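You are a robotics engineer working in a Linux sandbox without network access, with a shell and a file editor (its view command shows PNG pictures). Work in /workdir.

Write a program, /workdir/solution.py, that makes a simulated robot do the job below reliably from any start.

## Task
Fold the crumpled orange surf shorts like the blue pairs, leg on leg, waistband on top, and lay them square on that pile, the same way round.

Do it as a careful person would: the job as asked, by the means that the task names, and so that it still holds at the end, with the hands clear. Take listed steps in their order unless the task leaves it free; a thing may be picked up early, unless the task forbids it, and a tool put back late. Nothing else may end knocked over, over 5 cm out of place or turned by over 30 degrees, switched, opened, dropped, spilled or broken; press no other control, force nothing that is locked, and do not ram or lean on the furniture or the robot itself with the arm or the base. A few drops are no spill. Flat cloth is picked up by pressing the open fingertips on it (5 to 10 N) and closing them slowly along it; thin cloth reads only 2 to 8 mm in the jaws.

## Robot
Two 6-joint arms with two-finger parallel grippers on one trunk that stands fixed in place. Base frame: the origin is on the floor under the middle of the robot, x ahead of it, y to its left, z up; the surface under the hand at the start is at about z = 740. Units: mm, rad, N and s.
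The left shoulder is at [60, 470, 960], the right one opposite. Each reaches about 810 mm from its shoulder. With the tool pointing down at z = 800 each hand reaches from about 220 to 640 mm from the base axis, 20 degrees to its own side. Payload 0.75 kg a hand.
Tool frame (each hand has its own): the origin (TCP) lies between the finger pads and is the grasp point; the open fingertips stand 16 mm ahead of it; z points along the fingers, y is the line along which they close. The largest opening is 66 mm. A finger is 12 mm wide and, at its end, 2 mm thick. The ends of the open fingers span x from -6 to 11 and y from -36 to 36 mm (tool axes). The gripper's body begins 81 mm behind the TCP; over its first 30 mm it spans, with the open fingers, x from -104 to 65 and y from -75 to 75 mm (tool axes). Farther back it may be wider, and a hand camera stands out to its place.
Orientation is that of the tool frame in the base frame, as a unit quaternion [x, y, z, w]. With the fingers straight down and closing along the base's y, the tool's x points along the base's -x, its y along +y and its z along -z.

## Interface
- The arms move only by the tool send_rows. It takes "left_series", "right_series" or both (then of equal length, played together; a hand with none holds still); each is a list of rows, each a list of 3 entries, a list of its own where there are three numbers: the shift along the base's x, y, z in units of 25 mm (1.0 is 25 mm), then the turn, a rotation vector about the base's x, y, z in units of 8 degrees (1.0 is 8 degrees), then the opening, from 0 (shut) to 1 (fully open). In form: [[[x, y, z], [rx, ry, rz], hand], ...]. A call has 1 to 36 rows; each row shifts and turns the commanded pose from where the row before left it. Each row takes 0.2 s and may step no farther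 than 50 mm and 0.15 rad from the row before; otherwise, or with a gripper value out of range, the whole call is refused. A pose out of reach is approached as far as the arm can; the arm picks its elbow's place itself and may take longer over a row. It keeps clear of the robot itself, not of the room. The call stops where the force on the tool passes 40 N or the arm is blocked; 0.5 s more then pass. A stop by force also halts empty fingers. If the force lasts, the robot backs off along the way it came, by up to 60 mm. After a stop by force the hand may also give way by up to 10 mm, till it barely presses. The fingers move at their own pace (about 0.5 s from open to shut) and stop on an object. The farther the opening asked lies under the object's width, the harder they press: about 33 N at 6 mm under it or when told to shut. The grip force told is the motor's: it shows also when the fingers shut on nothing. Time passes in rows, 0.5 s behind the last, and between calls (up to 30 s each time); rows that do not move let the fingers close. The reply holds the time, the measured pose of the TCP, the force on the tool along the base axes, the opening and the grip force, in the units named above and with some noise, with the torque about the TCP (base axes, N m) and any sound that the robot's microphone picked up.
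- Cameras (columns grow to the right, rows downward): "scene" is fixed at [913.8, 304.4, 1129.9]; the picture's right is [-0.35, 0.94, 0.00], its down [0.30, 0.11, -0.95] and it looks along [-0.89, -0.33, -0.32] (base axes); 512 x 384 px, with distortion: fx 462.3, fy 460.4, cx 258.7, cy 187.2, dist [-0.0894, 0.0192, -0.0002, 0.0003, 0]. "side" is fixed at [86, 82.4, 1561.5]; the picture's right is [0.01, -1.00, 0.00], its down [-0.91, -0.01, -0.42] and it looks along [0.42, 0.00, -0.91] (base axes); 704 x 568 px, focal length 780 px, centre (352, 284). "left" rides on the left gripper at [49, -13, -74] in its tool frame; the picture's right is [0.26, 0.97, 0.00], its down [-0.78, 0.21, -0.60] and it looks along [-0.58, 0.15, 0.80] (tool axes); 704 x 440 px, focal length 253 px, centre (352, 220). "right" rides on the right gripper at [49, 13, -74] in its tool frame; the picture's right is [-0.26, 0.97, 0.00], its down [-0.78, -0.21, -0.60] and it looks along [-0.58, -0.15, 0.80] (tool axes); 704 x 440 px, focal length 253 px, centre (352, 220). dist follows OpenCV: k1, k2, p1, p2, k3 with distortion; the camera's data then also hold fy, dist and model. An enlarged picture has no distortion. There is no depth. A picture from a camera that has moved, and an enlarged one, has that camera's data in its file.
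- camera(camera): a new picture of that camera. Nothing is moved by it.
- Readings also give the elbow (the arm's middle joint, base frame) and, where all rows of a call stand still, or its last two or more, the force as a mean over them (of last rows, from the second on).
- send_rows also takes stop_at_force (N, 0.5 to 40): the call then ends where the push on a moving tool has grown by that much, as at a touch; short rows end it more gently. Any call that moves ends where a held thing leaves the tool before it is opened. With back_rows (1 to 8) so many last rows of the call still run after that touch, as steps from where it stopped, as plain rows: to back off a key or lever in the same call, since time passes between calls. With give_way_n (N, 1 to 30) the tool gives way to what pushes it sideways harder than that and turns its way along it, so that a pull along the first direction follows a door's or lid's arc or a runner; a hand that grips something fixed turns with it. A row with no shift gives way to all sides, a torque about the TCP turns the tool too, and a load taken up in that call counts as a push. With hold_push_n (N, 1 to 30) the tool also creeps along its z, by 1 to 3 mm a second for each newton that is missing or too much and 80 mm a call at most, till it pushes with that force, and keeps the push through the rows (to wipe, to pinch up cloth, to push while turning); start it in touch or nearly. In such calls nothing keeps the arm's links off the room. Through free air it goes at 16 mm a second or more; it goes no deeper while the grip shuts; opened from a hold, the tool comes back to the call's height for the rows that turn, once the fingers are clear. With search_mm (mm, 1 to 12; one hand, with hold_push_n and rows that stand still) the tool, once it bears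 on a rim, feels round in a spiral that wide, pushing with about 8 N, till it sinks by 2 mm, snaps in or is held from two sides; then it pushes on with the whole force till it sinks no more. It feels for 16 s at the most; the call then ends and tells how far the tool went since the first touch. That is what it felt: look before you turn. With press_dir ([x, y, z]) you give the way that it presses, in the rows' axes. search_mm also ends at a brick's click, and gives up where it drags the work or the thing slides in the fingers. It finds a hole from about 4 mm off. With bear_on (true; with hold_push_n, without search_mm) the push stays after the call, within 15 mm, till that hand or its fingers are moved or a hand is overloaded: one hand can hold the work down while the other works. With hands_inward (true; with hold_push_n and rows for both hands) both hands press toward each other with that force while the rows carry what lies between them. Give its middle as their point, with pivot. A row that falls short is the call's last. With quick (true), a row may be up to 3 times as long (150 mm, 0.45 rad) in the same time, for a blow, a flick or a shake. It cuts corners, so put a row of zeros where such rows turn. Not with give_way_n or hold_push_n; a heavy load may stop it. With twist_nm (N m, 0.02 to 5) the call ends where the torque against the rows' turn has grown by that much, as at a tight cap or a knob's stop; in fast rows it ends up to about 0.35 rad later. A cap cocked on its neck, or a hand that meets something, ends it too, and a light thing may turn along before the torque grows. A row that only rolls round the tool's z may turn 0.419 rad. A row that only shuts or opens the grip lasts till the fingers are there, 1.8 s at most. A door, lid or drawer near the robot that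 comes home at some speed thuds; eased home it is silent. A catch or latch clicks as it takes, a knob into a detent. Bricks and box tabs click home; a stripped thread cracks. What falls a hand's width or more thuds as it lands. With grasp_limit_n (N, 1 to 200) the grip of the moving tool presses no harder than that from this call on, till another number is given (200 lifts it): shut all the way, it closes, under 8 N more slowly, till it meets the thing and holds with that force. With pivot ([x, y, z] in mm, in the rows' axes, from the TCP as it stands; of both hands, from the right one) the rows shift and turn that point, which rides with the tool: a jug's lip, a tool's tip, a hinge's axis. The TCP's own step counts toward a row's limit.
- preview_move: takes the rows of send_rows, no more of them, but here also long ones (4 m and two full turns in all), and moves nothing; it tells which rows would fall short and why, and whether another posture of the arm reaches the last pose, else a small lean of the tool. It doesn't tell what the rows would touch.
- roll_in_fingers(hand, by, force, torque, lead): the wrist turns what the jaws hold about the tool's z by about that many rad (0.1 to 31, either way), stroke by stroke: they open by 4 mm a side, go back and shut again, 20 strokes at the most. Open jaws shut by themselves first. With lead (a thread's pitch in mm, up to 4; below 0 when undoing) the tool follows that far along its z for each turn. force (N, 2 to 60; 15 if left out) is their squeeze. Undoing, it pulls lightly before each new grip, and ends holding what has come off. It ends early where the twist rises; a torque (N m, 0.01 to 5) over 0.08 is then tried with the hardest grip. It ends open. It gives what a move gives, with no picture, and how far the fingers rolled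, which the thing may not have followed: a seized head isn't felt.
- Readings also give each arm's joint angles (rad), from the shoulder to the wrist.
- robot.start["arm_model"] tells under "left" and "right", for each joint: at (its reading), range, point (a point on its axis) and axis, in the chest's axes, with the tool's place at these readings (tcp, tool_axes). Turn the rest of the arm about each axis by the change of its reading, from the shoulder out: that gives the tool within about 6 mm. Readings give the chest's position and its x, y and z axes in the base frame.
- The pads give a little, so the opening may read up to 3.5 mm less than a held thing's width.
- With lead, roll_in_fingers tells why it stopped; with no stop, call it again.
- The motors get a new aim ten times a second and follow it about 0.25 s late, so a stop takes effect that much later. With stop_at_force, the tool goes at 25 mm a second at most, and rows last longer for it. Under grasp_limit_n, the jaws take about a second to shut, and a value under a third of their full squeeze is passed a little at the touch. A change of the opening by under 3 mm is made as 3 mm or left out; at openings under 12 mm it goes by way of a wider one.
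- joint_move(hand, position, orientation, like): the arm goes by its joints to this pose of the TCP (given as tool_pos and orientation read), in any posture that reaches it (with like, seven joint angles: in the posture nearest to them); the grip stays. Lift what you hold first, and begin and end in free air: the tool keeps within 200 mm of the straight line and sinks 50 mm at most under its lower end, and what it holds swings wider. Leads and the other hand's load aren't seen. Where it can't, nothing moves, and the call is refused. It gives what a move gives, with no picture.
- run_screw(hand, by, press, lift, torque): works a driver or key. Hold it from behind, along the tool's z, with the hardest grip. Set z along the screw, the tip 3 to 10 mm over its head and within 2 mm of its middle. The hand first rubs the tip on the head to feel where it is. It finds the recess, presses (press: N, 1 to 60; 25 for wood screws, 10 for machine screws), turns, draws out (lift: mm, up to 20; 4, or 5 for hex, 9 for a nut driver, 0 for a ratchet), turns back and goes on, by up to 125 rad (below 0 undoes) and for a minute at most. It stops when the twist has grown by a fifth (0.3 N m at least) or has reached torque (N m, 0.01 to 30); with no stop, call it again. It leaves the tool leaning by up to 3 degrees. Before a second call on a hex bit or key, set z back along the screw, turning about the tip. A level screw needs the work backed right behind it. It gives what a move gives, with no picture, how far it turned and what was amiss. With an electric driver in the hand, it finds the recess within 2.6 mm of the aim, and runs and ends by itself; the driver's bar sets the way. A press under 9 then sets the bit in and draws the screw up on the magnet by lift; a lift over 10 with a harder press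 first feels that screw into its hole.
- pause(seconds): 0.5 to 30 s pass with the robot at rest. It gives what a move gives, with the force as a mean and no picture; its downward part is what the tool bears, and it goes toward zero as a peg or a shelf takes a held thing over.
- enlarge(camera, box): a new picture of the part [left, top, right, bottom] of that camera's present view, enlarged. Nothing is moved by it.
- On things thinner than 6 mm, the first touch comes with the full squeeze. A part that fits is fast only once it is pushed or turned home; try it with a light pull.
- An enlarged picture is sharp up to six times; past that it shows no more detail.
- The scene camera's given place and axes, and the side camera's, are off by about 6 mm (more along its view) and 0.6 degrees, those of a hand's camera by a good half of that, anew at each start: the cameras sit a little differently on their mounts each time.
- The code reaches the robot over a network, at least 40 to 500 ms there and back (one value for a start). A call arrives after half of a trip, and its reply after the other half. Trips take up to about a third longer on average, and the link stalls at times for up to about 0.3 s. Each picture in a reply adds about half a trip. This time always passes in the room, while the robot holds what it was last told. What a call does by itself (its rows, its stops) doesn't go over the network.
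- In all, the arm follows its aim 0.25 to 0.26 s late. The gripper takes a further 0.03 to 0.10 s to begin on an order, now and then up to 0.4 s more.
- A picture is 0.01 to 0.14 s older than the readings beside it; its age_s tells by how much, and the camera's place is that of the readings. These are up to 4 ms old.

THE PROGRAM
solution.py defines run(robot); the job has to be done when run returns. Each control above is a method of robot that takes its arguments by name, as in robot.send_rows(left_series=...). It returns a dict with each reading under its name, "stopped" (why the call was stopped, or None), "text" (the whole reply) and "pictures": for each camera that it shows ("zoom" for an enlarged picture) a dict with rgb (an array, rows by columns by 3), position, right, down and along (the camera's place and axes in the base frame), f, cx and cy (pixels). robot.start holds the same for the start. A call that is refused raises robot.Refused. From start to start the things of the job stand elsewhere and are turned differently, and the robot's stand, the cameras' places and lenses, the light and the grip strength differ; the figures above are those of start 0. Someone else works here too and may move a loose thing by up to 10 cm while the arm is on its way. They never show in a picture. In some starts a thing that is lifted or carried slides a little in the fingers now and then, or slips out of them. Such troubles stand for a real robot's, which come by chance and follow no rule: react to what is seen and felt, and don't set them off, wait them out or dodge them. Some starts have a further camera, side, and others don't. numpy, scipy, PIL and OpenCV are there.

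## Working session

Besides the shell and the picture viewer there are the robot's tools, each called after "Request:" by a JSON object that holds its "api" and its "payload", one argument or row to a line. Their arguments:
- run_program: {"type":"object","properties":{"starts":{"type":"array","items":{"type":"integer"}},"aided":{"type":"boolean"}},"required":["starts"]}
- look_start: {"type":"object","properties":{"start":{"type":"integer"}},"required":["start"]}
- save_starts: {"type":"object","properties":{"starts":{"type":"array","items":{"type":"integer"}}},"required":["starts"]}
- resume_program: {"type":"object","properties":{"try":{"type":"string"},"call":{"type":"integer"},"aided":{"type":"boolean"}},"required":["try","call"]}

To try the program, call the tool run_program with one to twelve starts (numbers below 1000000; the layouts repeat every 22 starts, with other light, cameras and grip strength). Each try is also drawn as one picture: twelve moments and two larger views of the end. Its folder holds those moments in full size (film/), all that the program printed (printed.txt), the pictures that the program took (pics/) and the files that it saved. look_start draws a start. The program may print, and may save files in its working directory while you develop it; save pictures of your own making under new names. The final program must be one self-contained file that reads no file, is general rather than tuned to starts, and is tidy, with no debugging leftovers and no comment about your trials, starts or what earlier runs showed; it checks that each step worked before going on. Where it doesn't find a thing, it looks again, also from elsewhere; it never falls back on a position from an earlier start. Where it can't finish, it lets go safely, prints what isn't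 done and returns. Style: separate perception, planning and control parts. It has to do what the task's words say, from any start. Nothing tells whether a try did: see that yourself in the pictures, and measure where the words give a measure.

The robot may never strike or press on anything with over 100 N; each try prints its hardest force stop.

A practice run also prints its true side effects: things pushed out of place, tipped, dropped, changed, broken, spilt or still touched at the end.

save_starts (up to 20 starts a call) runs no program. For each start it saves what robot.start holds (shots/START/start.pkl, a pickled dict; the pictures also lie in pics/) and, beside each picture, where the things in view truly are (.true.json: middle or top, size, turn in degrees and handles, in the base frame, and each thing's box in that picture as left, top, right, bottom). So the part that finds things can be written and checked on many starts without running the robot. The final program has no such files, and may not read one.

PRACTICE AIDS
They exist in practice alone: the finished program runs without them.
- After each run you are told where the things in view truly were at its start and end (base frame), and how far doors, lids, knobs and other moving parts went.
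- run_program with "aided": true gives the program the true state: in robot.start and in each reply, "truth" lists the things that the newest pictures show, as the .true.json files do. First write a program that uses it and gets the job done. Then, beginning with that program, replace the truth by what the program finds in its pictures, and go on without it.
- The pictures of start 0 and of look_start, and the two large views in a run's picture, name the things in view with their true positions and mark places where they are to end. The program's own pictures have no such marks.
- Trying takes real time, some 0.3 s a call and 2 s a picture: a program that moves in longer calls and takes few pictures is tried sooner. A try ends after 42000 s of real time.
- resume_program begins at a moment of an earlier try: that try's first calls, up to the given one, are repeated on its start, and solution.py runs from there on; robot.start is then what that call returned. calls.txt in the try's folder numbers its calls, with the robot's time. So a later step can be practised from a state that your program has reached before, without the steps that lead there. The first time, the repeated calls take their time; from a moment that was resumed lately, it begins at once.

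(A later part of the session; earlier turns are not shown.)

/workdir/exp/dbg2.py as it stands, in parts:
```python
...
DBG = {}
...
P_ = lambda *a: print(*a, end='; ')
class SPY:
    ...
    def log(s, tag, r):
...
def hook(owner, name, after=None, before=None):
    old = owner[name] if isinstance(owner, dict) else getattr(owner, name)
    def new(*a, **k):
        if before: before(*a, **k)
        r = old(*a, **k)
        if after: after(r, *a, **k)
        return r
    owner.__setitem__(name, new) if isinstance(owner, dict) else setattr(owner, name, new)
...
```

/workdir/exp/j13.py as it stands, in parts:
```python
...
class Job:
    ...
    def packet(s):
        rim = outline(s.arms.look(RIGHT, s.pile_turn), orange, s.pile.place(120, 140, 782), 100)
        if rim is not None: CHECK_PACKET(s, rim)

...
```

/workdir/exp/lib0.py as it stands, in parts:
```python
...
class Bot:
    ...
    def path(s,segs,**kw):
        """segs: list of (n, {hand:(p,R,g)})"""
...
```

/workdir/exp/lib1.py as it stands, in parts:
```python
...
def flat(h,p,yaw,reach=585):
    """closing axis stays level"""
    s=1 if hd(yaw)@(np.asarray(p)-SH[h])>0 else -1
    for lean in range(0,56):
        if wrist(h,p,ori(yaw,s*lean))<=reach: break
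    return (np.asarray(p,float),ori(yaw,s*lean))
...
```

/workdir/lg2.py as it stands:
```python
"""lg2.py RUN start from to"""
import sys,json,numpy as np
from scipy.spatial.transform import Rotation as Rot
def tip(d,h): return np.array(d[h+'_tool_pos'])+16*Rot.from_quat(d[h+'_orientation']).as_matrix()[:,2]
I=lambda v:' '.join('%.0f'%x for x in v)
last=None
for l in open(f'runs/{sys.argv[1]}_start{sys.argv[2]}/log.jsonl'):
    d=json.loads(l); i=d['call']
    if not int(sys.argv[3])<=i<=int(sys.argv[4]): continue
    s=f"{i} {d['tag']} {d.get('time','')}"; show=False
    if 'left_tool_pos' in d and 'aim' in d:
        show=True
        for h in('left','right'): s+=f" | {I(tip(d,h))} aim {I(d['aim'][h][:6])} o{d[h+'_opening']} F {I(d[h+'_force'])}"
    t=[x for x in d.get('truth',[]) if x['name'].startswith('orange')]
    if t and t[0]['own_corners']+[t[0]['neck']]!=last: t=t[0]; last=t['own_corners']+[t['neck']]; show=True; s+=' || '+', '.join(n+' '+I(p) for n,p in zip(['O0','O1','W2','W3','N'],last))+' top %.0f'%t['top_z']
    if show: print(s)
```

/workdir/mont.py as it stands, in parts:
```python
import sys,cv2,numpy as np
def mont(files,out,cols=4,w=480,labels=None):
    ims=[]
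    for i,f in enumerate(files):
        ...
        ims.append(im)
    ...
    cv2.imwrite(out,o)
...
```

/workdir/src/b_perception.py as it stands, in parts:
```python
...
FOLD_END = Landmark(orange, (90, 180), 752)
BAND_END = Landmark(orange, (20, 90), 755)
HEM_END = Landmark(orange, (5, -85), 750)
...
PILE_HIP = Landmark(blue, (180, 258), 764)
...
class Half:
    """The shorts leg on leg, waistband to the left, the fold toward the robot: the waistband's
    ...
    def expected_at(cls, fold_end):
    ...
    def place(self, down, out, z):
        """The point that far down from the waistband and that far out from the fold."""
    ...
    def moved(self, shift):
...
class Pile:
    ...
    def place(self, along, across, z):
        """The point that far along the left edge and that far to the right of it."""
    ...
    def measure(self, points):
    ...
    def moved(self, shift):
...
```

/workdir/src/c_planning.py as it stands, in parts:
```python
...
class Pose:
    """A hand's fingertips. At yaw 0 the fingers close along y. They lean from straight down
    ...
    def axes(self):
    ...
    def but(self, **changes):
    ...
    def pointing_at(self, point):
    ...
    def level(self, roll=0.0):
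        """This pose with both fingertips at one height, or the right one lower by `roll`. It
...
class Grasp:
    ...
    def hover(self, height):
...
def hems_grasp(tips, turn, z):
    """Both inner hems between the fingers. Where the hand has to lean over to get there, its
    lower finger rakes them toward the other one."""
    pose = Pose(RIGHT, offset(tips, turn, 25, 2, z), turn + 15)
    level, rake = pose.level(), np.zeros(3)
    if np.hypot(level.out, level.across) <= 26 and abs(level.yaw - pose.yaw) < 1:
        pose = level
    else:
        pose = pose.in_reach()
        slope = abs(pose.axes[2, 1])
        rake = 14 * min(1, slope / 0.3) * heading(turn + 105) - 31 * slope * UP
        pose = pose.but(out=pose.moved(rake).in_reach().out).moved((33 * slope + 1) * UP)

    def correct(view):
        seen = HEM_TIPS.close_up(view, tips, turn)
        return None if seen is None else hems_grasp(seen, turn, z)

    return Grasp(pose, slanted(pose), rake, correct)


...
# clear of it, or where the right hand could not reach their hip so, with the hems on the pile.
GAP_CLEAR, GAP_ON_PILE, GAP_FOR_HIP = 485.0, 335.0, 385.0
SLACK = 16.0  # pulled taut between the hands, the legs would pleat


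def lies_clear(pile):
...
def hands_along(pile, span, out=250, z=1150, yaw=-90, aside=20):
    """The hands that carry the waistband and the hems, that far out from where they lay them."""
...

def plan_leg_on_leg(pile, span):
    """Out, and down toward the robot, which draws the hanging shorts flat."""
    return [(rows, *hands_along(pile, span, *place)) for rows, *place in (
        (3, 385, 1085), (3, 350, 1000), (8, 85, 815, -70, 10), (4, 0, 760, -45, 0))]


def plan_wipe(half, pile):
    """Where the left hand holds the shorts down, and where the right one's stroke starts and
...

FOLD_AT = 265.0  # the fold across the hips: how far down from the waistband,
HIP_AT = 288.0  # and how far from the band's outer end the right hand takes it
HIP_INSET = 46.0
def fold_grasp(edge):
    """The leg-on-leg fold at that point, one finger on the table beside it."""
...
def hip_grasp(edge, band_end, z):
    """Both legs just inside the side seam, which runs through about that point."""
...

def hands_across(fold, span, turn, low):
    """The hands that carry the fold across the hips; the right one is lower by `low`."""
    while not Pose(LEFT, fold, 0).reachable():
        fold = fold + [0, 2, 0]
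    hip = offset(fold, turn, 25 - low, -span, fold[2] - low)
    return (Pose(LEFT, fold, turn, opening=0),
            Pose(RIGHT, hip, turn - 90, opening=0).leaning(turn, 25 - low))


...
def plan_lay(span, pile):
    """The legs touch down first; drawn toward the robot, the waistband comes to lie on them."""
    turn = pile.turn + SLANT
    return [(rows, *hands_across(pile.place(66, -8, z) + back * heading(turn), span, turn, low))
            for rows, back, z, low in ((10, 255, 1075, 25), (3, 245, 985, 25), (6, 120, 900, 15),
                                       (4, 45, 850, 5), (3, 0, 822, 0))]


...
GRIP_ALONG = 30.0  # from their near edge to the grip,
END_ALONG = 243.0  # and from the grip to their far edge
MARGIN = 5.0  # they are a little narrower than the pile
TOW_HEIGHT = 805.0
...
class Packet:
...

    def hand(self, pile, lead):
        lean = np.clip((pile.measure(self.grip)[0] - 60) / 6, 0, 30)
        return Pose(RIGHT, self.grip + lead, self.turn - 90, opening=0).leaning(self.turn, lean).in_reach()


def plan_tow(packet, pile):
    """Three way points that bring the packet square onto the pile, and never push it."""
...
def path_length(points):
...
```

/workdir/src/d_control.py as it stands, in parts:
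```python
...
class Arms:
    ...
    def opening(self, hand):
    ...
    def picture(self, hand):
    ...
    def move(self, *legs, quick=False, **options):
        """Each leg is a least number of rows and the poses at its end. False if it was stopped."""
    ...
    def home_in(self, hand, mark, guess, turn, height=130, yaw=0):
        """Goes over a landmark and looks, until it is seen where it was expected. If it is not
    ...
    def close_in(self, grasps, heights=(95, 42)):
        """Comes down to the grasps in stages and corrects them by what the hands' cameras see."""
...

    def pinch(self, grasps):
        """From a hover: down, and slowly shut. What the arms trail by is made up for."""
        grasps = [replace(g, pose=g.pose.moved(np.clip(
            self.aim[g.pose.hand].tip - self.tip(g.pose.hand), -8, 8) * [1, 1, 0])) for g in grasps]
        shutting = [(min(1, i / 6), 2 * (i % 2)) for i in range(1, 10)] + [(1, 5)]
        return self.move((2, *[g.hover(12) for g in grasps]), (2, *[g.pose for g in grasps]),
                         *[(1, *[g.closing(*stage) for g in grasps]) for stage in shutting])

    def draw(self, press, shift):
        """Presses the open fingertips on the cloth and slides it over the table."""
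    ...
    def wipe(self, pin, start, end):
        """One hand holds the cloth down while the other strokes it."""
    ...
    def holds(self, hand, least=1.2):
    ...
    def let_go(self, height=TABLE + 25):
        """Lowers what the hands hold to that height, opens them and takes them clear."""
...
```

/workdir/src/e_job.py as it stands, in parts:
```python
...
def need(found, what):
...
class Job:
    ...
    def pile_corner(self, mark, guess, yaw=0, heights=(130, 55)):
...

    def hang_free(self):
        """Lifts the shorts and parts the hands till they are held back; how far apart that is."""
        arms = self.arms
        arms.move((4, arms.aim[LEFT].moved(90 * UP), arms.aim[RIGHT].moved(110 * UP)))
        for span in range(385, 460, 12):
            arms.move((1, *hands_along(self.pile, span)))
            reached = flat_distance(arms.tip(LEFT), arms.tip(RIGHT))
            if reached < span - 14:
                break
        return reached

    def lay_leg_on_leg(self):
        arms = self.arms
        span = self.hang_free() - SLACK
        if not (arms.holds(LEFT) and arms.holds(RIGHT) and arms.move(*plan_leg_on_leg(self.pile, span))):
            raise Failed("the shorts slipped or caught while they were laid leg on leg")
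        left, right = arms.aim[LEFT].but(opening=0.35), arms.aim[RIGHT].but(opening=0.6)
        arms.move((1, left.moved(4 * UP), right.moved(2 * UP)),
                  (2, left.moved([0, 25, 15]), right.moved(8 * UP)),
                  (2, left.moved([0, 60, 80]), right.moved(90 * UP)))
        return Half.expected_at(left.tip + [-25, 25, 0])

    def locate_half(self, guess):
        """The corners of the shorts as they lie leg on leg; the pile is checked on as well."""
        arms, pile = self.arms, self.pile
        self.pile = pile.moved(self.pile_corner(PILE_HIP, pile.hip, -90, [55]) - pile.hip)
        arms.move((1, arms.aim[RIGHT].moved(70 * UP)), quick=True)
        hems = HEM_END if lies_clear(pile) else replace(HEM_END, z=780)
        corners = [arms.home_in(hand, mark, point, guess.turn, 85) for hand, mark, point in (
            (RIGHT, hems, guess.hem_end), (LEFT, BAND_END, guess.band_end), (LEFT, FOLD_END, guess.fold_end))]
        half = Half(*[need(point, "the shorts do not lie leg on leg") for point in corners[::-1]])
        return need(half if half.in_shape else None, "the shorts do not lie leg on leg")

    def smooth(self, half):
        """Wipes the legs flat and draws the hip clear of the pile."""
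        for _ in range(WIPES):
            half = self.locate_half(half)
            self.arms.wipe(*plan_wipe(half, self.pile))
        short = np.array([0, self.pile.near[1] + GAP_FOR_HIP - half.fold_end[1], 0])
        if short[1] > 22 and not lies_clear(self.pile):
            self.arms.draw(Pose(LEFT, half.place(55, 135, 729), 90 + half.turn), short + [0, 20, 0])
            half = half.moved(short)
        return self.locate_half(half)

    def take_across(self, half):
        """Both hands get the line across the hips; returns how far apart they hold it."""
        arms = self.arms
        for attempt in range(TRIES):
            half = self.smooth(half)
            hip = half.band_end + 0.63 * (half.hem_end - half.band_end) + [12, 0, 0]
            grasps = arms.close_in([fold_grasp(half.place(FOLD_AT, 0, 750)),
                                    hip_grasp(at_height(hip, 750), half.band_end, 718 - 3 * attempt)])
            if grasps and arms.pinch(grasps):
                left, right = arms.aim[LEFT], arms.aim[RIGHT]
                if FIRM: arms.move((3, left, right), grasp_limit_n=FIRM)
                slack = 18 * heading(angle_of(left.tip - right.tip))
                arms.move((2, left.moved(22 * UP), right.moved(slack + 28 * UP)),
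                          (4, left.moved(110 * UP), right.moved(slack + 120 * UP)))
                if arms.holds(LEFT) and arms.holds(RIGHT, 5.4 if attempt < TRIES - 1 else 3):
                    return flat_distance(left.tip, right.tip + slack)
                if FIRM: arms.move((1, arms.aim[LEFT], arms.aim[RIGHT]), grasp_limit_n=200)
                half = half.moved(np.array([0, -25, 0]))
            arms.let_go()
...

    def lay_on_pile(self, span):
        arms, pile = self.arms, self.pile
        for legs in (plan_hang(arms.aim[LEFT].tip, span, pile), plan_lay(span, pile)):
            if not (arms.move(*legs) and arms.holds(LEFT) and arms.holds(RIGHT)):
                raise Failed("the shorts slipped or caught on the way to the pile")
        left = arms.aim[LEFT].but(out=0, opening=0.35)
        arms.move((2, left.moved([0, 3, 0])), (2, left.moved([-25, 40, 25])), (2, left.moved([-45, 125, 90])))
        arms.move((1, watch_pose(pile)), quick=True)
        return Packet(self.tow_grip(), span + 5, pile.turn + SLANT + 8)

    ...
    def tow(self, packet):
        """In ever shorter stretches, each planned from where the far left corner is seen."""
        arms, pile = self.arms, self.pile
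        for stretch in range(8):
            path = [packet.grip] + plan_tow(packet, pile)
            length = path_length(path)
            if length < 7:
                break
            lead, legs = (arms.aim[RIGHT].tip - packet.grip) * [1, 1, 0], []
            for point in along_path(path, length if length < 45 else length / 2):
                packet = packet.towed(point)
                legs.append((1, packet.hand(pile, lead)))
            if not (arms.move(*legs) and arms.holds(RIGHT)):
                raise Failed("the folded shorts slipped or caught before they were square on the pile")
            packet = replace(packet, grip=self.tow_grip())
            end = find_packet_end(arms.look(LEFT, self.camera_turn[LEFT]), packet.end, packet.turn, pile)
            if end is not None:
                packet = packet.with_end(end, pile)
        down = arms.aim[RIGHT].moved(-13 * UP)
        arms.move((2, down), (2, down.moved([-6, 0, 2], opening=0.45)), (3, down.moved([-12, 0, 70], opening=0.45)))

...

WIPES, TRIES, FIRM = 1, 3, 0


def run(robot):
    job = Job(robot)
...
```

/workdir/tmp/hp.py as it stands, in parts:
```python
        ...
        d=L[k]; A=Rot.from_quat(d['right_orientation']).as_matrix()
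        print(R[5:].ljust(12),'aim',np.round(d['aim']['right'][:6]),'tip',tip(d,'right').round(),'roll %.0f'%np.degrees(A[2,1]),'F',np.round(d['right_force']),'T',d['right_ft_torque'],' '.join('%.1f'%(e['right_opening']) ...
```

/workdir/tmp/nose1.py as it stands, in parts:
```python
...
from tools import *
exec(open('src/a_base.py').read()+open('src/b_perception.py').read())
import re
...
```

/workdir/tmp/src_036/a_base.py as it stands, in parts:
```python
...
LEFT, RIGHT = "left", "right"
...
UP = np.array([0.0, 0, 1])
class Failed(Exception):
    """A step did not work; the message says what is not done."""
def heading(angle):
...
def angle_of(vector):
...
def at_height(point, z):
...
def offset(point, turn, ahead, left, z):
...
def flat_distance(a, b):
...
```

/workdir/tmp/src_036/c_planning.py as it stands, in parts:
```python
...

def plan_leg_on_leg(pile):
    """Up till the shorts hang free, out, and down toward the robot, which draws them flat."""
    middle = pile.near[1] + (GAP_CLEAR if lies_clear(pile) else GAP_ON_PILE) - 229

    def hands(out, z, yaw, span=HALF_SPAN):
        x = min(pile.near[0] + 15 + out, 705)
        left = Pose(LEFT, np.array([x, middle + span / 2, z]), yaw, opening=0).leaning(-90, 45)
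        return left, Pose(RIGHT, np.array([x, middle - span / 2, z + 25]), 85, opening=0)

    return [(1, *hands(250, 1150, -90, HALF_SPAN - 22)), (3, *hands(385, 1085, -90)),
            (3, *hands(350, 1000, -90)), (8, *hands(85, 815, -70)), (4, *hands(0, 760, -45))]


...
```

```bash
cd /workdir; cat > tmp/hp2.py <<'E'
import sys; sys.path.insert(0,'.')
from tools import *
import os
from scipy.spatial.transform import Rotation as Rot
def tip(d,h): return np.array(d[h+'_tool_pos'])+16*Rot.from_quat(d[h+'_orientation']).as_matrix()[:,2]
I=lambda v:' '.join('%4.0f'%x for x in np.ravel(v))
rows=[]
for R in sorted(sum([glob.glob(g) for g in sys.argv[1:]],[]),key=lambda r:(int(r.split('start')[1]),r)):
    if not os.path.exists(R+'/log.jsonl'): continue
    L=[json.loads(l) for l in open(R+'/log.jsonl')]; t=None
    for d in L:
        o=[x for x in d.get('truth',[]) if x['name'].startswith('orange')]; t=o[0] if o else t; d['t']=t; d['fresh']=bool(o)
    L=[d for d in L if 'aim' in d and 'right_opening' in d]
    ks=[k for k,d in enumerate(L) if k and d['aim']['right'][6]==0 and L[k-1]['aim']['right'][6]>.7 and L[k-1]['aim']['left'][6]>.5]
    for k in ks:
        a,b=L[k-1],L[k]
        if not a['t']: continue
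        c=[e for e in L[k:k+4] if e['aim']['right'][6]==0 and e['aim']['right'][2]>790][:1] or [b]; c=c[0]
        A,B=np.array(a['t']['own_corners']),np.array(b['t']['own_corners']); H=np.array(b['aim']['right'][:3])
        rows.append((c['right_opening'],R[5:].ljust(12)+' op %.1f %.1f'%(b['right_opening'],c['right_opening'])+' slide'+I((tip(b,'right')-H)[:2])+' | O0-H'+I(A[0]-H)+' d'+I((B-A)[0,:2])+' | O1-H'+I(A[1]-H)+' d'+I((B-A)[1,:2])+' | W-H'+I((A[2]-H)[:2])+I((A[3]-H)[:2])+' d'+I((B-A)[2,:2])+I((B-A)[3,:2])))
for r in sorted(rows): print(r[1])
E
python tmp/hp2.py 'runs/03[3-7]_start*'
```

```text
037_start6   op 7.0 3.1 slide  -5   17 | O0-H  19 -186   24 d  12   12 | O1-H  -0 -209   21 d   9   10 | W-H -21  263 -25  257 d   0    2  -2   -2
034_start13  op 6.1 3.4 slide   1   15 | O0-H -24 -139   64 d  13   26 | O1-H -29 -156   56 d   5    9 | W-H -64  298 -61  292 d  -9   -4  -8  -12
034_start13  op 8.0 3.4 slide   6   10 | O0-H  11 -149   59 d  14   23 | O1-H -17 -155   54 d  12   12 | W-H -76  296 -61  276 d  -3   -1  -2   -1
033_start15  op 9.0 3.6 slide   6    3 | O0-H   4 -181   51 d  40   26 | O1-H  -8 -219   66 d  41   50 | W-H -56  250 -77  264 d -14   -3 -12  -13
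037_start6   op 4.2 3.8 slide  -5   20 | O0-H   9 -187   30 d  29   23 | O1-H -11 -195   28 d  21    6 | W-H -50  263 -44  245 d   2    4   5    4
034_start21  op 4.0 4.0 slide   6    2 | O0-H  52 -176   54 d  18   27 | O1-H  24 -193   51 d  11   21 | W-H -45  270 -57  282 d -16   -9 -12  -19
034_start21  op 4.0 4.0 slide   7    2 | O0-H  52 -140   28 d  21   24 | O1-H  14 -155   54 d  18   13 | W-H -93  263 -99  264 d -17   -5  -9  -15
034_start21  op 4.0 4.0 slide   7    4 | O0-H  65 -128   27 d  33   24 | O1-H  27 -152   56 d  17    9 | W-H-128  247-125  229 d -22  -11 -19  -17
033_start6   op 4.2 4.2 slide  -0   12 | O0-H  -2 -192   59 d  20   24 | O1-H  -9 -219   64 d  17   28 | W-H -36  250 -40  250 d  -4   -6   0  -11
034_start7   op 4.6 4.5 slide   9   -3 | O0-H  31 -165   64 d  16   36 | O1-H  18 -174   58 d  14   29 | W-H -36  292 -56  291 d -13  -12  -6  -25
036_start3   op 5.9 5.0 slide   0   13 | O0-H  28 -201   67 d  15   48 | O1-H  27 -188   50 d  17   26 | W-H -38  281 -46  269 d  -5   -7   0  -18
033_start18  op 7.4 5.1 slide   1   15 | O0-H -22 -173   66 d   9   23 | O1-H  -6 -213   63 d  15   20 | W-H -21  257 -29  258 d  -2  -15   0  -18
033_start13  op 7.6 5.3 slide   2   13 | O0-H -33 -116   71 d  19   37 | O1-H -19 -166   75 d  14   14 | W-H -42  277 -32  273 d  -7   -5   3  -17
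033_start14  op 7.0 6.4 slide   4    8 | O0-H -40 -144   54 d  32   24 | O1-H -23 -208   67 d  35   82 | W-H -47  258 -51  265 d  -9   -7  -1  -17
033_start11  op 9.1 6.5 slide  -1   13 | O0-H  -7 -203   71 d  50   38 | O1-H   1 -224   51 d  47   39 | W-H -78  248 -91  249 d   5   -7  10  -15
034_start18  op 7.8 6.6 slide   1   21 | O0-H   9 -167   66 d  18   39 | O1-H  -8 -178   54 d   9   13 | W-H -26  289 -35  284 d  -6  -20  -2  -24
034_start6   op 8.0 6.6 slide  -3   14 | O0-H   8 -177   25 d  29   38 | O1-H -10 -182   25 d  28   15 | W-H -11  268 -20  267 d  -8   -4  -9   -7
034_start19  op 7.6 6.7 slide   1   12 | O0-H  10 -169   62 d  14   35 | O1-H  -2 -178   51 d  15   17 | W-H -28  277 -48  278 d  -2  -18  -1  -20
034_start7   op 9.5 6.7 slide   7    6 | O0-H  54 -139   58 d  16   38 | O1-H  36 -146   54 d  10   21 | W-H -64  290 -77  278 d -14  -11 -14  -13
037_start7   op 6.9 6.7 slide   5    9 | O0-H  11 -173   26 d  39   39 | O1-H  -2 -195   27 d  41   37 | W-H -36  266 -47  284 d -10   -4 -11   -8
033_start4   op 7.0 6.8 slide   1   10 | O0-H  20 -174   23 d  25   32 | O1-H  16 -170   55 d  29  -11 | W-H -49  234 -56  266 d   6  -16   7  -18
033_start0   op 10.9 6.9 slide  -2   13 | O0-H  -4 -172   60 d  51   36 | O1-H   8 -193   54 d  52   41 | W-H -41  279 -56  273 d  -6   -9  -6  -16
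034_start0   op 8.2 6.9 slide   4   14 | O0-H  28 -141   69 d  10   37 | O1-H   5 -153   51 d  13   17 | W-H -45  306 -60  299 d   0  -28   3  -35
034_start9   op 7.3 6.9 slide   1   11 | O0-H  22 -168   53 d  21   39 | O1-H   6 -190   63 d  19   28 | W-H -38  280 -56  285 d  -3  -10   1  -21
034_start15  op 8.0 7.0 slide   8    0 | O0-H  26 -155   54 d  21   39 | O1-H  17 -183   59 d  19   34 | W-H -20  291 -34  291 d  -4  -23  -3  -31
037_start4   op 7.5 7.0 slide  -2   10 | O0-H  17 -158   22 d  32   37 | O1-H  -3 -202   29 d  37   34 | W-H -39  257 -44  288 d   9  -14  16  -19
033_start9   op 7.1 7.1 slide  -2   12 | O0-H  -1 -179   54 d  25   34 | O1-H -28 -184   68 d  26   34 | W-H -27  239 -45  258 d   2   -4   3   -9
033_start21  op 7.2 7.2 slide   5   14 | O0-H  -2 -167   54 d  47   28 | O1-H -22 -199   67 d  46   15 | W-H -92  240-102  246 d  -8    3 -10    1
034_start4   op 8.0 7.2 slide   3    8 | O0-H  29 -142   25 d  11   25 | O1-H   3 -151   47 d  23    9 | W-H -29  285 -33  288 d   0  -15  -2  -18
033_start19  op 9.0 7.3 slide  -1   15 | O0-H   2 -212   53 d  20   29 | O1-H -20 -242   64 d  18   25 | W-H -36  226 -48  239 d   0   -9   1  -12
036_start3   op 8.7 7.3 slide   0   18 | O0-H  30 -186   50 d  29   45 | O1-H  -1 -171   54 d  23   29 | W-H -79  271 -80  256 d  -2   -3   1   -6
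037_start1   op 9.2 7.4 slide   1   13 | O0-H  11 -187   46 d  42   45 | O1-H  27 -166   33 d  40   35 | W-H -30  279 -42  273 d  -1  -10   5  -18
034_start14  op 8.1 7.6 slide   5    4 | O0-H -15 -158   68 d  15   26 | O1-H -14 -147   44 d  13   21 | W-H   1  289  -5  298 d  -7  -12  -5  -20
033_start7   op 8.2 7.7 slide   5    5 | O0-H  -4 -167   83 d  21   32 | O1-H   5 -169   65 d  25   29 | W-H -41  274 -55  272 d -11   -9  -8  -16
033_start21  op 7.9 7.9 slide   5    7 | O0-H  -3 -187   52 d  29   26 | O1-H -28 -223   64 d  30   27 | W-H -56  245 -69  259 d -12   -4 -14   -7
037_start9   op 10.7 8.0 slide  -2   14 | O0-H -17 -160   54 d  41   41 | O1-H -15 -180   62 d  40   40 | W-H -51  260 -69  272 d   0   -8   9  -18
037_start19  op 10.5 8.2 slide  -3   20 | O0-H  29 -179   53 d  33   49 | O1-H  12 -193   52 d  28   42 | W-H -47  278 -55  276 d   1   -7   1  -11
033_start6   op 12.6 8.4 slide  -2   17 | O0-H   9 -164   50 d  29   23 | O1-H   0 -180   78 d  16   40 | W-H -45  248 -39  237 d   1    8   3    8
034_start13  op 8.7 8.7 slide   7   10 | O0-H  35 -155   52 d   8   22 | O1-H  -8 -161   57 d  17   17 | W-H -97  280 -77  257 d  -8   -7  -2  -17
037_start15  op 12.2 10.4 slide   4   10 | O0-H  10 -175   32 d  48   38 | O1-H -23 -196   18 d  50   34 | W-H -29  280 -56  270 d -15   -2 -13   -5
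```

```bash
cd /workdir; sed -i "s/' '.join('%.1f'%(e\['right_opening'\])/' '.join('%.1f\/%.0f'%(e['right_opening'],e['right_grip_force'])/; s/,'tip',tip(d,'right').round(),'roll %.0f'%np.degrees(A\[2,1\]),'F',np.round(d\['right_force'\]),'T',d\['right_ft_torque'\]//" tmp/hp.py; python tmp/hp.py 'runs/03[3-7]_start*' | sed 's/  */ /g'; python - <<'E'
import json,glob
f=sorted(glob.glob('/workdir/runs/037_start6/pics/*right.png')); print([x[-13:-10] for x in f])
E
python lg2.py 037 6 98 112 | cut -c1-200
```

```text
033_start0 aim [540. -69. 723. 0. 12. -10.] 10.9/33 8.3/24 6.9/19 6.9/20 6.9/20
034_start0 aim [ 524. -232. 723. 0. 0. -0.] 8.2/17 6.9/13 6.9/13 6.9/13 6.9/13
037_start1 aim [529. -50. 723. 0. 12. -11.] 9.2/32 9.2/31 7.4/26 7.0/24 7.0/25
036_start3 aim [519. -91. 723. 0. 3. -3.] 5.9/19 5.0/16
036_start3 aim [566. -86. 720. 0. 14. -11.] 8.7/24 7.3/22 7.3/21 7.3/21 7.3/21
033_start4 aim [497. -56. 723. 0. 6. -6.] 7.0/16 6.8/15 6.8/14 6.8/14 6.8/14
034_start4 aim [ 485. -102. 723. 0. 0. -0.] 8.0/29 7.2/28 7.0/27 7.2/27 7.2/26
037_start4 aim [519. -30. 723. 0. 14. -14.] 7.5/23 7.5/23 7.0/20 6.8/20 6.5/19
033_start6 aim [510. -81. 723. 0. 3. -3.] 4.2/33 3.8/33
033_start6 aim [516. -83. 720. 0. 5. -4.] 12.6/30 8.8/32 8.4/30 8.0/29 8.0/29
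034_start6 aim [481. -62. 723. 0. 0. -0.] 8.0/18 6.6/15 6.6/15 6.6/15 6.6/15
037_start6 aim [498. -24. 723. 0. 11. -11.] 7.0/22 3.1/33
037_start6 aim [526. -49. 720. 0. 12. -11.] 4.2/33 3.8/33 3.8/33 3.8/32 3.8/33
033_start7 aim [513. -98. 723. 0. 2. -1.] 8.2/16 8.1/16 7.7/14 7.2/12 7.2/12
034_start7 aim [ 510. -180. 723. 0. 0. -0.] 4.6/33 4.5/33
034_start7 aim [ 523. -203. 720. 0. 0. -0.] 9.5/33 6.7/24 6.7/24 6.7/24 6.7/24
037_start7 aim [521. -35. 723. 0. 13. -12.] 6.9/24 6.7/24 6.6/23 6.0/22 6.0/21
033_start9 aim [530. -52. 723. 0. 12. -11.] 7.1/15 4.8/32
034_start9 aim [517. -53. 723. 0. 10. -9.] 7.3/21 6.9/20 6.7/19 6.3/18 6.3/18
037_start9 aim [535. -26. 723. 0. 20. -19.] 10.7/29 8.0/21 8.0/20 7.8/19 7.8/20
033_start11 aim [556. -63. 723. 0. 15. -13.] 9.1/21 6.8/16 6.5/16 6.5/16 6.8/16
033_start13 aim [ 572. -170. 723. 0. 3. -2.] 7.6/17 6.1/12 5.3/24 5.3/24 5.3/24
034_start13 aim [ 591. -176. 723. 0. 7. -4.] 6.1/18 3.4/24
034_start13 aim [ 582. -189. 720. 0. 4. -2.] 8.0/23 3.4/25
034_start13 aim [ 582. -188. 717. 0. 4. -2.] 8.7/24 8.7/24 8.4/24 7.2/22 7.2/21
033_start14 aim [531. -91. 723. 0. 5. -4.] 7.0/17 6.4/16 6.4/16 6.2/15 6.2/16
034_start14 aim [ 484. -108. 723. 0. 0. -0.] 8.1/18 7.6/16 7.3/16 7.3/15 7.3/16
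033_start15 aim [538. -74. 723. 0. 9. -8.] 9.0/22 6.8/18 3.6/22 3.4/22 3.4/22
034_start15 aim [ 493. -195. 723. 0. 0. -0.] 8.0/17 7.0/14 7.0/15 6.8/14 6.8/14
037_start15 aim [538. -47. 723. 0. 15. -13.] 12.2/20 12.0/20 10.4/16 6.2/7 6.2/7
033_start18 aim [508. -95. 723. 0. 2. -1.] 7.4/22 6.6/19 5.1/34 5.1/33 5.1/33
034_start18 aim [ 505. -225. 723. 0. 0. -0.] 7.8/19 6.6/15 6.6/15 5.1/33 5.1/33
033_start19 aim [525. -79. 723. 0. 6. -5.] 9.0/21 7.6/20 7.3/19 6.9/18 6.9/18
034_start19 aim [ 509. -102. 723. 0. 0. -0.] 7.6/20 6.7/18 6.5/17 6.3/17 6.3/17
037_start19 aim [528. -37. 723. 0. 16. -15.] 10.5/19 10.5/20 8.2/15 7.8/14 7.8/14
033_start21 aim [545. -85. 723. 0. 9. -8.] 7.9/22 3.2/8
033_start21 aim [569. -83. 720. 0. 16. -12.] 7.2/18 4.3/33
034_start21 aim [ 512. -105. 723. 0. 0. -0.] 4.0/10 4.0/9
034_start21 aim [ 536. -118. 720. 0. 3. -2.] 4.0/33 4.0/33
034_start21 aim [ 542. -121. 717. 0. 3. -2.] 4.0/33 4.0/32
['000', '003', '005', '008', '010', '012', '014', '017', '019', '022', '024', '026', '029', '045', '048', '050', '052', '055', '073', '075', '077', '080', '111', '114', '117', '119', '133', '136', '139', '142', '144', '152', '155', '162', '166', '168', '170', '172', '182', '185', '187', '195', '198', '249']
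98 cam right  || O0 499 -182 745, O1 480 -210 748, W2 468 254 747, W3 464 248 780, N 300 258 784 top 787
99 move 116.7 | 295 284 843 aim 298 283 840 -45 32 -31 o23.4 F 2 1 -2 | 559 -184 831 aim 564 -181 835 0 1 0 o65.5 F -7 -5 1
101 move 118.8 | 477 250 838 aim 483 248 840 0 0 0 o65.5 F -4 2 1 | 559 -184 831 aim 564 -181 835 0 1 0 o65.5 F -7 -4 -0
103 move 120.2 | 490 272 839 aim 495 270 840 0 0 0 o65.5 F -6 1 -0 | 559 -183 831 aim 564 -181 835 0 1 0 o65.5 F -6 -3 -0
105 move 122.1 | 297 249 838 aim 298 248 837 0 0 0 o65.5 F 3 -2 -2 | 559 -183 831 aim 564 -181 835 0 1 0 o65.5 F -7 -3 1
107 move 123.6 | 305 274 838 aim 309 273 837 0 0 0 o65.5 F 4 -3 -2 | 559 -183 831 aim 564 -181 835 0 1 0 o65.5 F -6 -4 -0
109 move 126.3 | 362 126 841 aim 367 120 842 90 0 0 o65.5 F -4 5 0 | 452 -99 827 aim 455 -95 840 117 0 0 o65.5 F 6 5 -2
110 move 130.6 | 360 128 800 aim 367 120 812 90 0 0 o65.5 F -1 0 -3 | 493 -189 785 aim 501 -184 800 117 0 0 o65.5 F 0 0 -3 || O0 517 -210 747, O1 498 -233 744, W2 477 239 747, W3 473 233 780, N 307 25
111 move 132.9 | 360 129 801 aim 367 120 812 90 0 0 o65.5 F 0 -0 -3 | 181 8 1197 aim 180 5 1200 15 24 -10 o65.5 F -1 -6 -5
```

```bash
cd /workdir; cp -r src tmp/src_037; python - <<'E'
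import re
def sub(f,a,b,n=1):
    s=open(f).read(); assert s.count(a)>=1,(f,a); open(f,'w').write(s.replace(a,b) if n==0 else s.replace(a,b,n))
C,D,J,B='src/c_planning.py','src/d_control.py','src/e_job.py','src/b_perception.py'
sub(C,'''        pose = level
    else:''','''        pose = level.moved(max(0, 54 * level.axes[:, 2] @ heading(turn) - 5) * heading(turn))
    else:''')
sub(C,'offset(tips, turn, 25, 2, z)','offset(tips, turn, 24, 2, z)')
sub(C,'485.0, 335.0, 385.0','470.0, 335.0, 385.0')
sub(C,'''SLACK = 16.0  # pulled taut between the hands, the legs would pleat
''','''SPAN = 392.0  # from the hand at the waistband to the one at the hems
SPAN_END = 392.0
''')
sub(C,'''def plan_leg_on_leg(pile, span):
    """Out, and down toward the robot, which draws the hanging shorts flat."""
    return [(rows, *hands_along(pile, span, *place)) for rows, *place in (
        (3, 385, 1085), (3, 350, 1000), (8, 85, 815, -70, 10), (4, 0, 760, -45, 0))]''','''def plan_leg_on_leg(pile):
    """Out, and down toward the robot, which draws the hanging shorts flat."""
    return [(rows, *hands_along(pile, *place)) for rows, *place in (
        (3, SPAN, 385, 1085), (3, SPAN, 350, 1000), (8, SPAN, 85, 815, -70, 10),
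        (4, SPAN_END, 0, 760, -45, 0))]''')
sub(C,'265.0  # the fold','258.0  # the fold'); sub(C,'HIP_AT = 288.0','HIP_AT = 279.0')
sub(C,'''def hands_across(fold, span, turn, low):''','''LOW, DRIFT = 1.0, 0.0


def hands_across(fold, span, turn, low):''')
sub(C,'fold[2] - low)','fold[2] - low * (LOW if turn != 90 else 1))')
sub(C,'''hands_across(pile.place(66, -8, z) + back * heading(turn), span, turn, low))''','''hands_across(offset(pile.place(66, -8, z), turn, back, -DRIFT * min(1, back / 150), z), span, turn, low))''')
sub(D,'''    def pinch(self, grasps):''','''    def levelled(self, grasp):
        """Rocks the open fingertips on the cloth; the grasp with which both bear alike."""
        pose, rolls, torques = grasp.pose, np.linspace(7, -7, 5), []
        self.move((2, replace(grasp, pose=pose.level(rolls[0])).hover(12)))
        for roll in rolls:
            self.move((2, pose.level(roll)))
            torques.append(self.reading[pose.hand + "_ft_torque"] @ heading(pose.yaw))
        roll = np.interp((torques[0] + torques[-1]) / 2, np.maximum.accumulate(torques), rolls)
        grasp = replace(grasp, pose=pose.level(roll if torques[-1] - torques[0] > 0.2 else 0))
        self.move((2, grasp.hover(35)))
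        return grasp

    def pinch(self, grasps):''')
s=open(J).read()
a=s.index('    def hang_free(self):'); b=s.index('        left, right = arms.aim[LEFT].but(opening=0.35)')
s=s[:a]+'''    def lay_leg_on_leg(self):
        arms = self.arms
        arms.move((4, arms.aim[LEFT].moved(90 * UP), arms.aim[RIGHT].moved(110 * UP)),
                  (1, *hands_along(self.pile, SPAN)))
        if not (arms.holds(LEFT) and arms.holds(RIGHT) and arms.move(*plan_leg_on_leg(self.pile))):
            raise Failed("the shorts slipped or caught while they were laid leg on leg")
'''+s[b:]
s=s.replace('''        return Half.expected_at(left.tip + [-25, 25, 0])
''','''        fold_end = arms.home_in(LEFT, FOLD_END, left.tip + [-25, 25, 0], 0, 85)
        return Half.expected_at(need(fold_end, "the shorts do not lie leg on leg"))
''')
a=s.index('    def locate_half(self, guess):'); b=s.index('    def lay_on_pile(self, span):')
s=s[:a]+'''    def locate_half(self, guess):
        """The corners of the shorts as they lie leg on leg; the pile is checked on as well."""
        arms, pile = self.arms, self.pile
        self.pile = pile.moved(self.pile_corner(PILE_HIP, pile.hip, -90, [55]) - pile.hip)
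        arms.move((1, arms.aim[RIGHT].moved(70 * UP)), quick=True)
        hems = HEM_END if lies_clear(pile) else replace(HEM_END, z=780)
        corners = [arms.home_in(hand, mark, point, guess.turn, 85) for hand, mark, point in (
            (RIGHT, hems, guess.hem_end), (LEFT, BAND_END, guess.band_end), (LEFT, FOLD_END, guess.fold_end))]
        return Half(*[need(point, "the shorts do not lie leg on leg") for point in corners[::-1]])

    def smooth(self, half):
        """Wipes the legs till they reach their full length, and draws the hip clear of the pile."""
        for _ in range(3):
            self.arms.wipe(*plan_wipe(half, self.pile))
            short = np.array([0, self.pile.near[1] + GAP_FOR_HIP - half.fold_end[1], 0])
            if short[1] > 22 and not lies_clear(self.pile):
                self.arms.draw(Pose(LEFT, half.place(55, 135, 729), 90 + half.turn), short + [0, 20, 0])
                half = half.moved(short)
            seen = self.locate_half(half)
            half = seen if seen.in_shape else Half.expected_at(seen.fold_end)
            if seen.in_shape and seen.side > 466:
                break
        return need(seen if seen.in_shape else None, "the shorts do not lie smoothly leg on leg")

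    def take_across(self, half):
        """Both hands get the line across the hips; returns how far apart they hold it."""
        arms = self.arms
        for attempt in range(3):
            half = self.smooth(half)
            hip = half.band_end + 0.61 * (half.hem_end - half.band_end) + [12, 0, 0]
            grasps = arms.close_in([fold_grasp(half.place(FOLD_AT, 0, 750)),
                                    hip_grasp(at_height(hip, 750), half.band_end, 718 - 3 * attempt)])
            if grasps and arms.pinch([grasps[0], arms.levelled(grasps[1])]) and arms.holds(RIGHT, 4.8):
                left, right = arms.aim[LEFT], arms.aim[RIGHT]
                slack = 18 * heading(angle_of(left.tip - right.tip))
                arms.move((2, left.moved(22 * UP), right.moved(slack + 28 * UP)),
                          (4, left.moved(110 * UP), right.moved(slack + 120 * UP)))
                if arms.holds(LEFT) and arms.holds(RIGHT, 5.4 if attempt < 2 else 4.4):
                    return flat_distance(left.tip, right.tip + slack)
                half = half.moved(np.array([0, -25, 0]))
            arms.let_go()
        raise Failed("the shorts lie leg on leg, but could not be taken across the hips")

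'''+s[b:]
s=s.replace('''        for stretch in range(8):
            path = [packet.grip] + plan_tow(packet, pile)
            length = path_length(path)
            if length < 7:
                break
''','''        for stretch in range(7):
            path = [packet.grip] + plan_tow(packet, pile)
            length = path_length(path)
            if length < 7 or packet.lies_on(pile):
                break
            if length > 600 - 70 * stretch:
                raise Failed("the folded shorts do not follow the hand onto the pile")
''')
s=s.replace('''WIPES, TRIES, FIRM = 1, 3, 0


''','')
open(J,'w').write(s)
sub(C,'''    def hand(self, pile, lead):''','''    def lies_on(self, pile):
        along, across = pile.measure(self.grip) - [GRIP_ALONG, MARGIN + self.width]
        return abs(along) < 7 and abs(across) < 11 and abs(pile.measure(self.end)[1] - MARGIN) < 10

    def hand(self, pile, lead):''')
sub(C,'MARGIN = 5.0','MARGIN = 7.0'); sub(C,'END_ALONG = 243.0','END_ALONG = 238.0')
E
cat > exp/v1.py <<'E'

def variant_values(k):
    return dict(LOW=[1, -0.4][k % 2], DRIFT=[0, 35][k // 2 % 2], SPAN_END=[392, 408][(k + k // 2 + k // 4) % 2])
def EXTRA(G):
    def wide(j, half):
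        if DBG.get('wide', 0) < 1:
            DBG['wide'] = DBG.get('wide', 0) + 1; m = half.fold_end + [130, -230, 0]; a = j.arms
            a.move((1, Pose(RIGHT, np.array([m[0] - 230, m[1] - 40, 1200]), 15).pointing_at(m + [-140, 0, 0])), quick=True); a.picture(RIGHT)
    hook(Job, 'locate_half', before=wide)
    def span(*a, **k):
        a = DBG['job'].arms
        if a.aim[RIGHT].tip[2] > 1160 and a.aim[RIGHT].opening == 0 and a.aim[LEFT].opening == 0:
            P_('%.0f>%.0f F%.0f %.1f' % (flat_distance(a.aim[LEFT].tip, a.aim[RIGHT].tip), flat_distance(a.tip(LEFT), a.tip(RIGHT)), a.reading['right_force'][1] - a.reading['left_force'][1], a.opening(RIGHT)))
        if DBG.get('lev'):
            P_('%.0f:%.2f/%.0f' % (np.degrees(Rotation.from_quat(a.reading['right_orientation']).as_matrix()[2, 1]), a.reading['right_ft_torque'][0], a.reading['right_force'][2]))
    hook(Arms, 'move', span)
    hook(Arms, 'levelled', lambda r, *a: (DBG.update(lev=0), P_('roll %.1f' % np.degrees(r.pose.axes[2, 1]))), lambda *a: DBG.update(lev=1))
E
python mk3.py exp/v1.py 6 13 21 18 7 3 15 9 11 14 1 19 && python dry5.py 6 13 9 11 2>&1 | cut -c1-420
```

```text
== start 6
variant 0 1 0 392; pile 294 -254 err 2 2, 2 -2, -2 12; waist True 5.6/0; pinch lean 0 5.6/0 5.6/0; 392>392 F-0 5.6; wipe z 730; 
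 half t76 turn -0 x 286 gap 482 W 3 186 O 457 291 side 466 | err N -24 4 W 472 227 O 232 -284 , 232 -284 dW 0 top 825; wipe z 730; 
 half t93 turn -0 x 285 gap 479 W 1 185 O 454 290 side 466 | err N -25 1 W 470 227 O 228 -285 , 228 -285 dW 0 top 825; wipe z 730; 
 half t109 turn -0 x 285 gap 479 W 0 185 O 454 290 side 466 | err N -25 0 W 470 227 O 227 -285 , 227 -285 dW 0 top 825; 7:-0.05/-0; 7:-0.05/-0; 3:-0.05/-0; -0:-0.05/-0; -3:-0.05/-0; -7:-0.05/-0; 0:-0.05/-0; roll 0.0; pinch lean 12 5.6/0 5.6/0; span 181 5.6/0 5.6/0; laid 5.6/0; 
h 206 119 th 50 N None / 163 -432 L292; h 169 216 th 38 N 244 -76 / 266 -17 L150; h 98 226 th 21 N 253 -33 / 266 -17 L76; h 62 215 th 12 N 256 -15 / 266 -17 L38; h 28 197 th 3 N 257 0 / 266 -17 L4; 
 over 19 -31 19 -21 true 12 -12 22 -20 off | box -12 -22, 266 -17, 263 168, 184 199 | O 183 297, O 183 297, W 263 168, W 263 168, N 266 -17 top 825 t 150.4; LET GO; Not done: the shorts lie folded on the pile, but off its near edge by 19 mm, far edge by -31 mm, left edge by 19 mm
cpu 2.9

== start 13
variant 1 -0.4 0 408; pile 344 -204 err 4 1, 4 -3, -4 10; draw -11 -142; waist True 5.6/0; pinch lean 0 5.6/0 5.6/0; 392>392 F0 5.6; wipe z 762; draw 0 61; 
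 half t95 turn -1 x 337 gap 409 W 2 187 O 455 290 side 465 | err N -26 66 W 523 201 O 212 -333 , 212 -333 dW 0 top 825; wipe z 762; 
 half t111 turn -1 x 337 gap 406 W -1 185 O 453 289 side 466 | err N -26 63 W 522 202 O 208 -334 , 208 -334 dW 0 top 825; wipe z 762; 
 half t128 turn -1 x 337 gap 406 W -1 185 O 453 289 side 466 | err N -26 63 W 522 202 O 208 -334 , 208 -334 dW 0 top 825; 7:-0.01/-0; 7:-0.01/-0; 3:-0.01/-0; 0:-0.01/-0; -3:-0.01/-0; -7:-0.01/-0; 0:-0.01/-0; roll 0.0; pinch lean 22 5.6/0 5.6/0; span 185 5.6/0 5.6/0; laid 5.6/0; 
h 212 122 th 50 N None / 221 -465 L285; h 167 220 th 36 N 248 -74 / 266 -17 L146; h 96 228 th 20 N 257 -31 / 266 -17 L74; h 61 218 th 11 N 259 -13 / 266 -17 L37; h 29 200 th 2 N 261 3 / 266 -17 L4; 
 over 20 -28 18 -19 true 12 -12 22 -20 off | box -12 -22, 266 -17, 263 168, 184 199 | O 183 297, O 183 297, W 263 168, W 263 168, N 266 -17 top 825 t 169.0; LET GO; Not done: the shorts lie folded on the pile, but off its near edge by 20 mm, far edge by -28 mm, left edge by 18 mm
cpu 3.0

== start 9
variant 7 -0.4 35 408; pile 294 -154 err 1 4, 0 -1, -1 14; draw 0 -79; waist True 5.6/0; pinch lean 0 5.6/0 5.6/0; 392>392 F4 5.6; wipe z 762; draw 0 63; 
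 half t94 turn -1 x 284 gap 409 W 3 186 O 451 287 side 459 | err N -25 66 W 470 253 O 263 -280 , 263 -280 dW 0 top 825; wipe z 762; 
 half t110 turn -1 x 284 gap 406 W -1 185 O 448 286 side 460 | err N -25 63 W 469 255 O 260 -281 , 260 -281 dW 0 top 825; wipe z 762; 
 half t127 turn -1 x 283 gap 406 W -1 185 O 448 286 side 460 | err N -25 63 W 468 254 O 259 -280 , 259 -280 dW 0 top 825; 7:-0.02/0; 7:-0.02/0; 3:-0.02/0; -0:-0.02/0; -3:-0.02/0; -6:-0.02/0; 0:-0.02/0; roll -0.0; pinch lean 22 5.6/0 5.6/0; span 180 5.6/0 5.6/0; laid 5.6/0; 
h 202 119 th 50 N None / 179 -453 L295; h 171 215 th 39 N 241 -78 / 266 -17 L152; h 99 226 th 22 N 251 -34 / 266 -17 L77; h 62 216 th 13 N 254 -17 / 266 -17 L39; h 28 198 th 3 N 255 -1 / 266 -17 L8; 
 over 20 -29 18 -18 true 12 -12 22 -20 off | box -12 -22, 266 -17, 263 168, 184 199 | O 183 297, O 183 297, W 263 168, W 263 168, N 266 -17 top 825 t 168.8; LET GO; Not done: the shorts lie folded on the pile, but off its near edge by 20 mm, far edge by -29 mm, left edge by 18 mm
cpu 3.1

== start 11
variant 8 1 0 392; pile 294 -254 err 4 3, 4 -2, -2 10; waist True 5.6/0; pinch lean 18 5.6/0 5.6/0; 392>392 F-1 5.6; wipe z 730; 
 half t76 turn 0 x 285 gap 484 W 5 187 O 460 293 side 468 | err N -27 6 W 472 228 O 233 -286 , 233 -286 dW 0 top 825; 7:0.05/-0; 7:0.05/-0; 3:0.05/-0; 0:0.05/-0; -3:0.05/-0; -7:0.05/-0; 0:0.05/-0; roll 0.0; pinch lean 14 5.6/0 5.6/0; span 184 5.6/0 5.6/0; laid 5.6/0; 
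h 210 120 th 50 N None / 230 -448 L288; h 168 219 th 37 N 247 -75 / 266 -17 L148; h 97 227 th 20 N 257 -32 / 266 -17 L75; h 61 218 th 11 N 259 -13 / 266 -17 L38; h 29 199 th 2 N 260 2 / 266 -17 L3; 
 over 19 -29 18 -20 true 12 -12 22 -20 off | box -12 -22, 266 -17, 263 168, 184 199 | O 183 297, O 183 297, W 263 168, W 263 168, N 266 -17 top 825 t 117.0; LET GO; Not done: the shorts lie folded on the pile, but off its near edge by 19 mm, far edge by -29 mm, left edge by 18 mm
cpu 2.2
```

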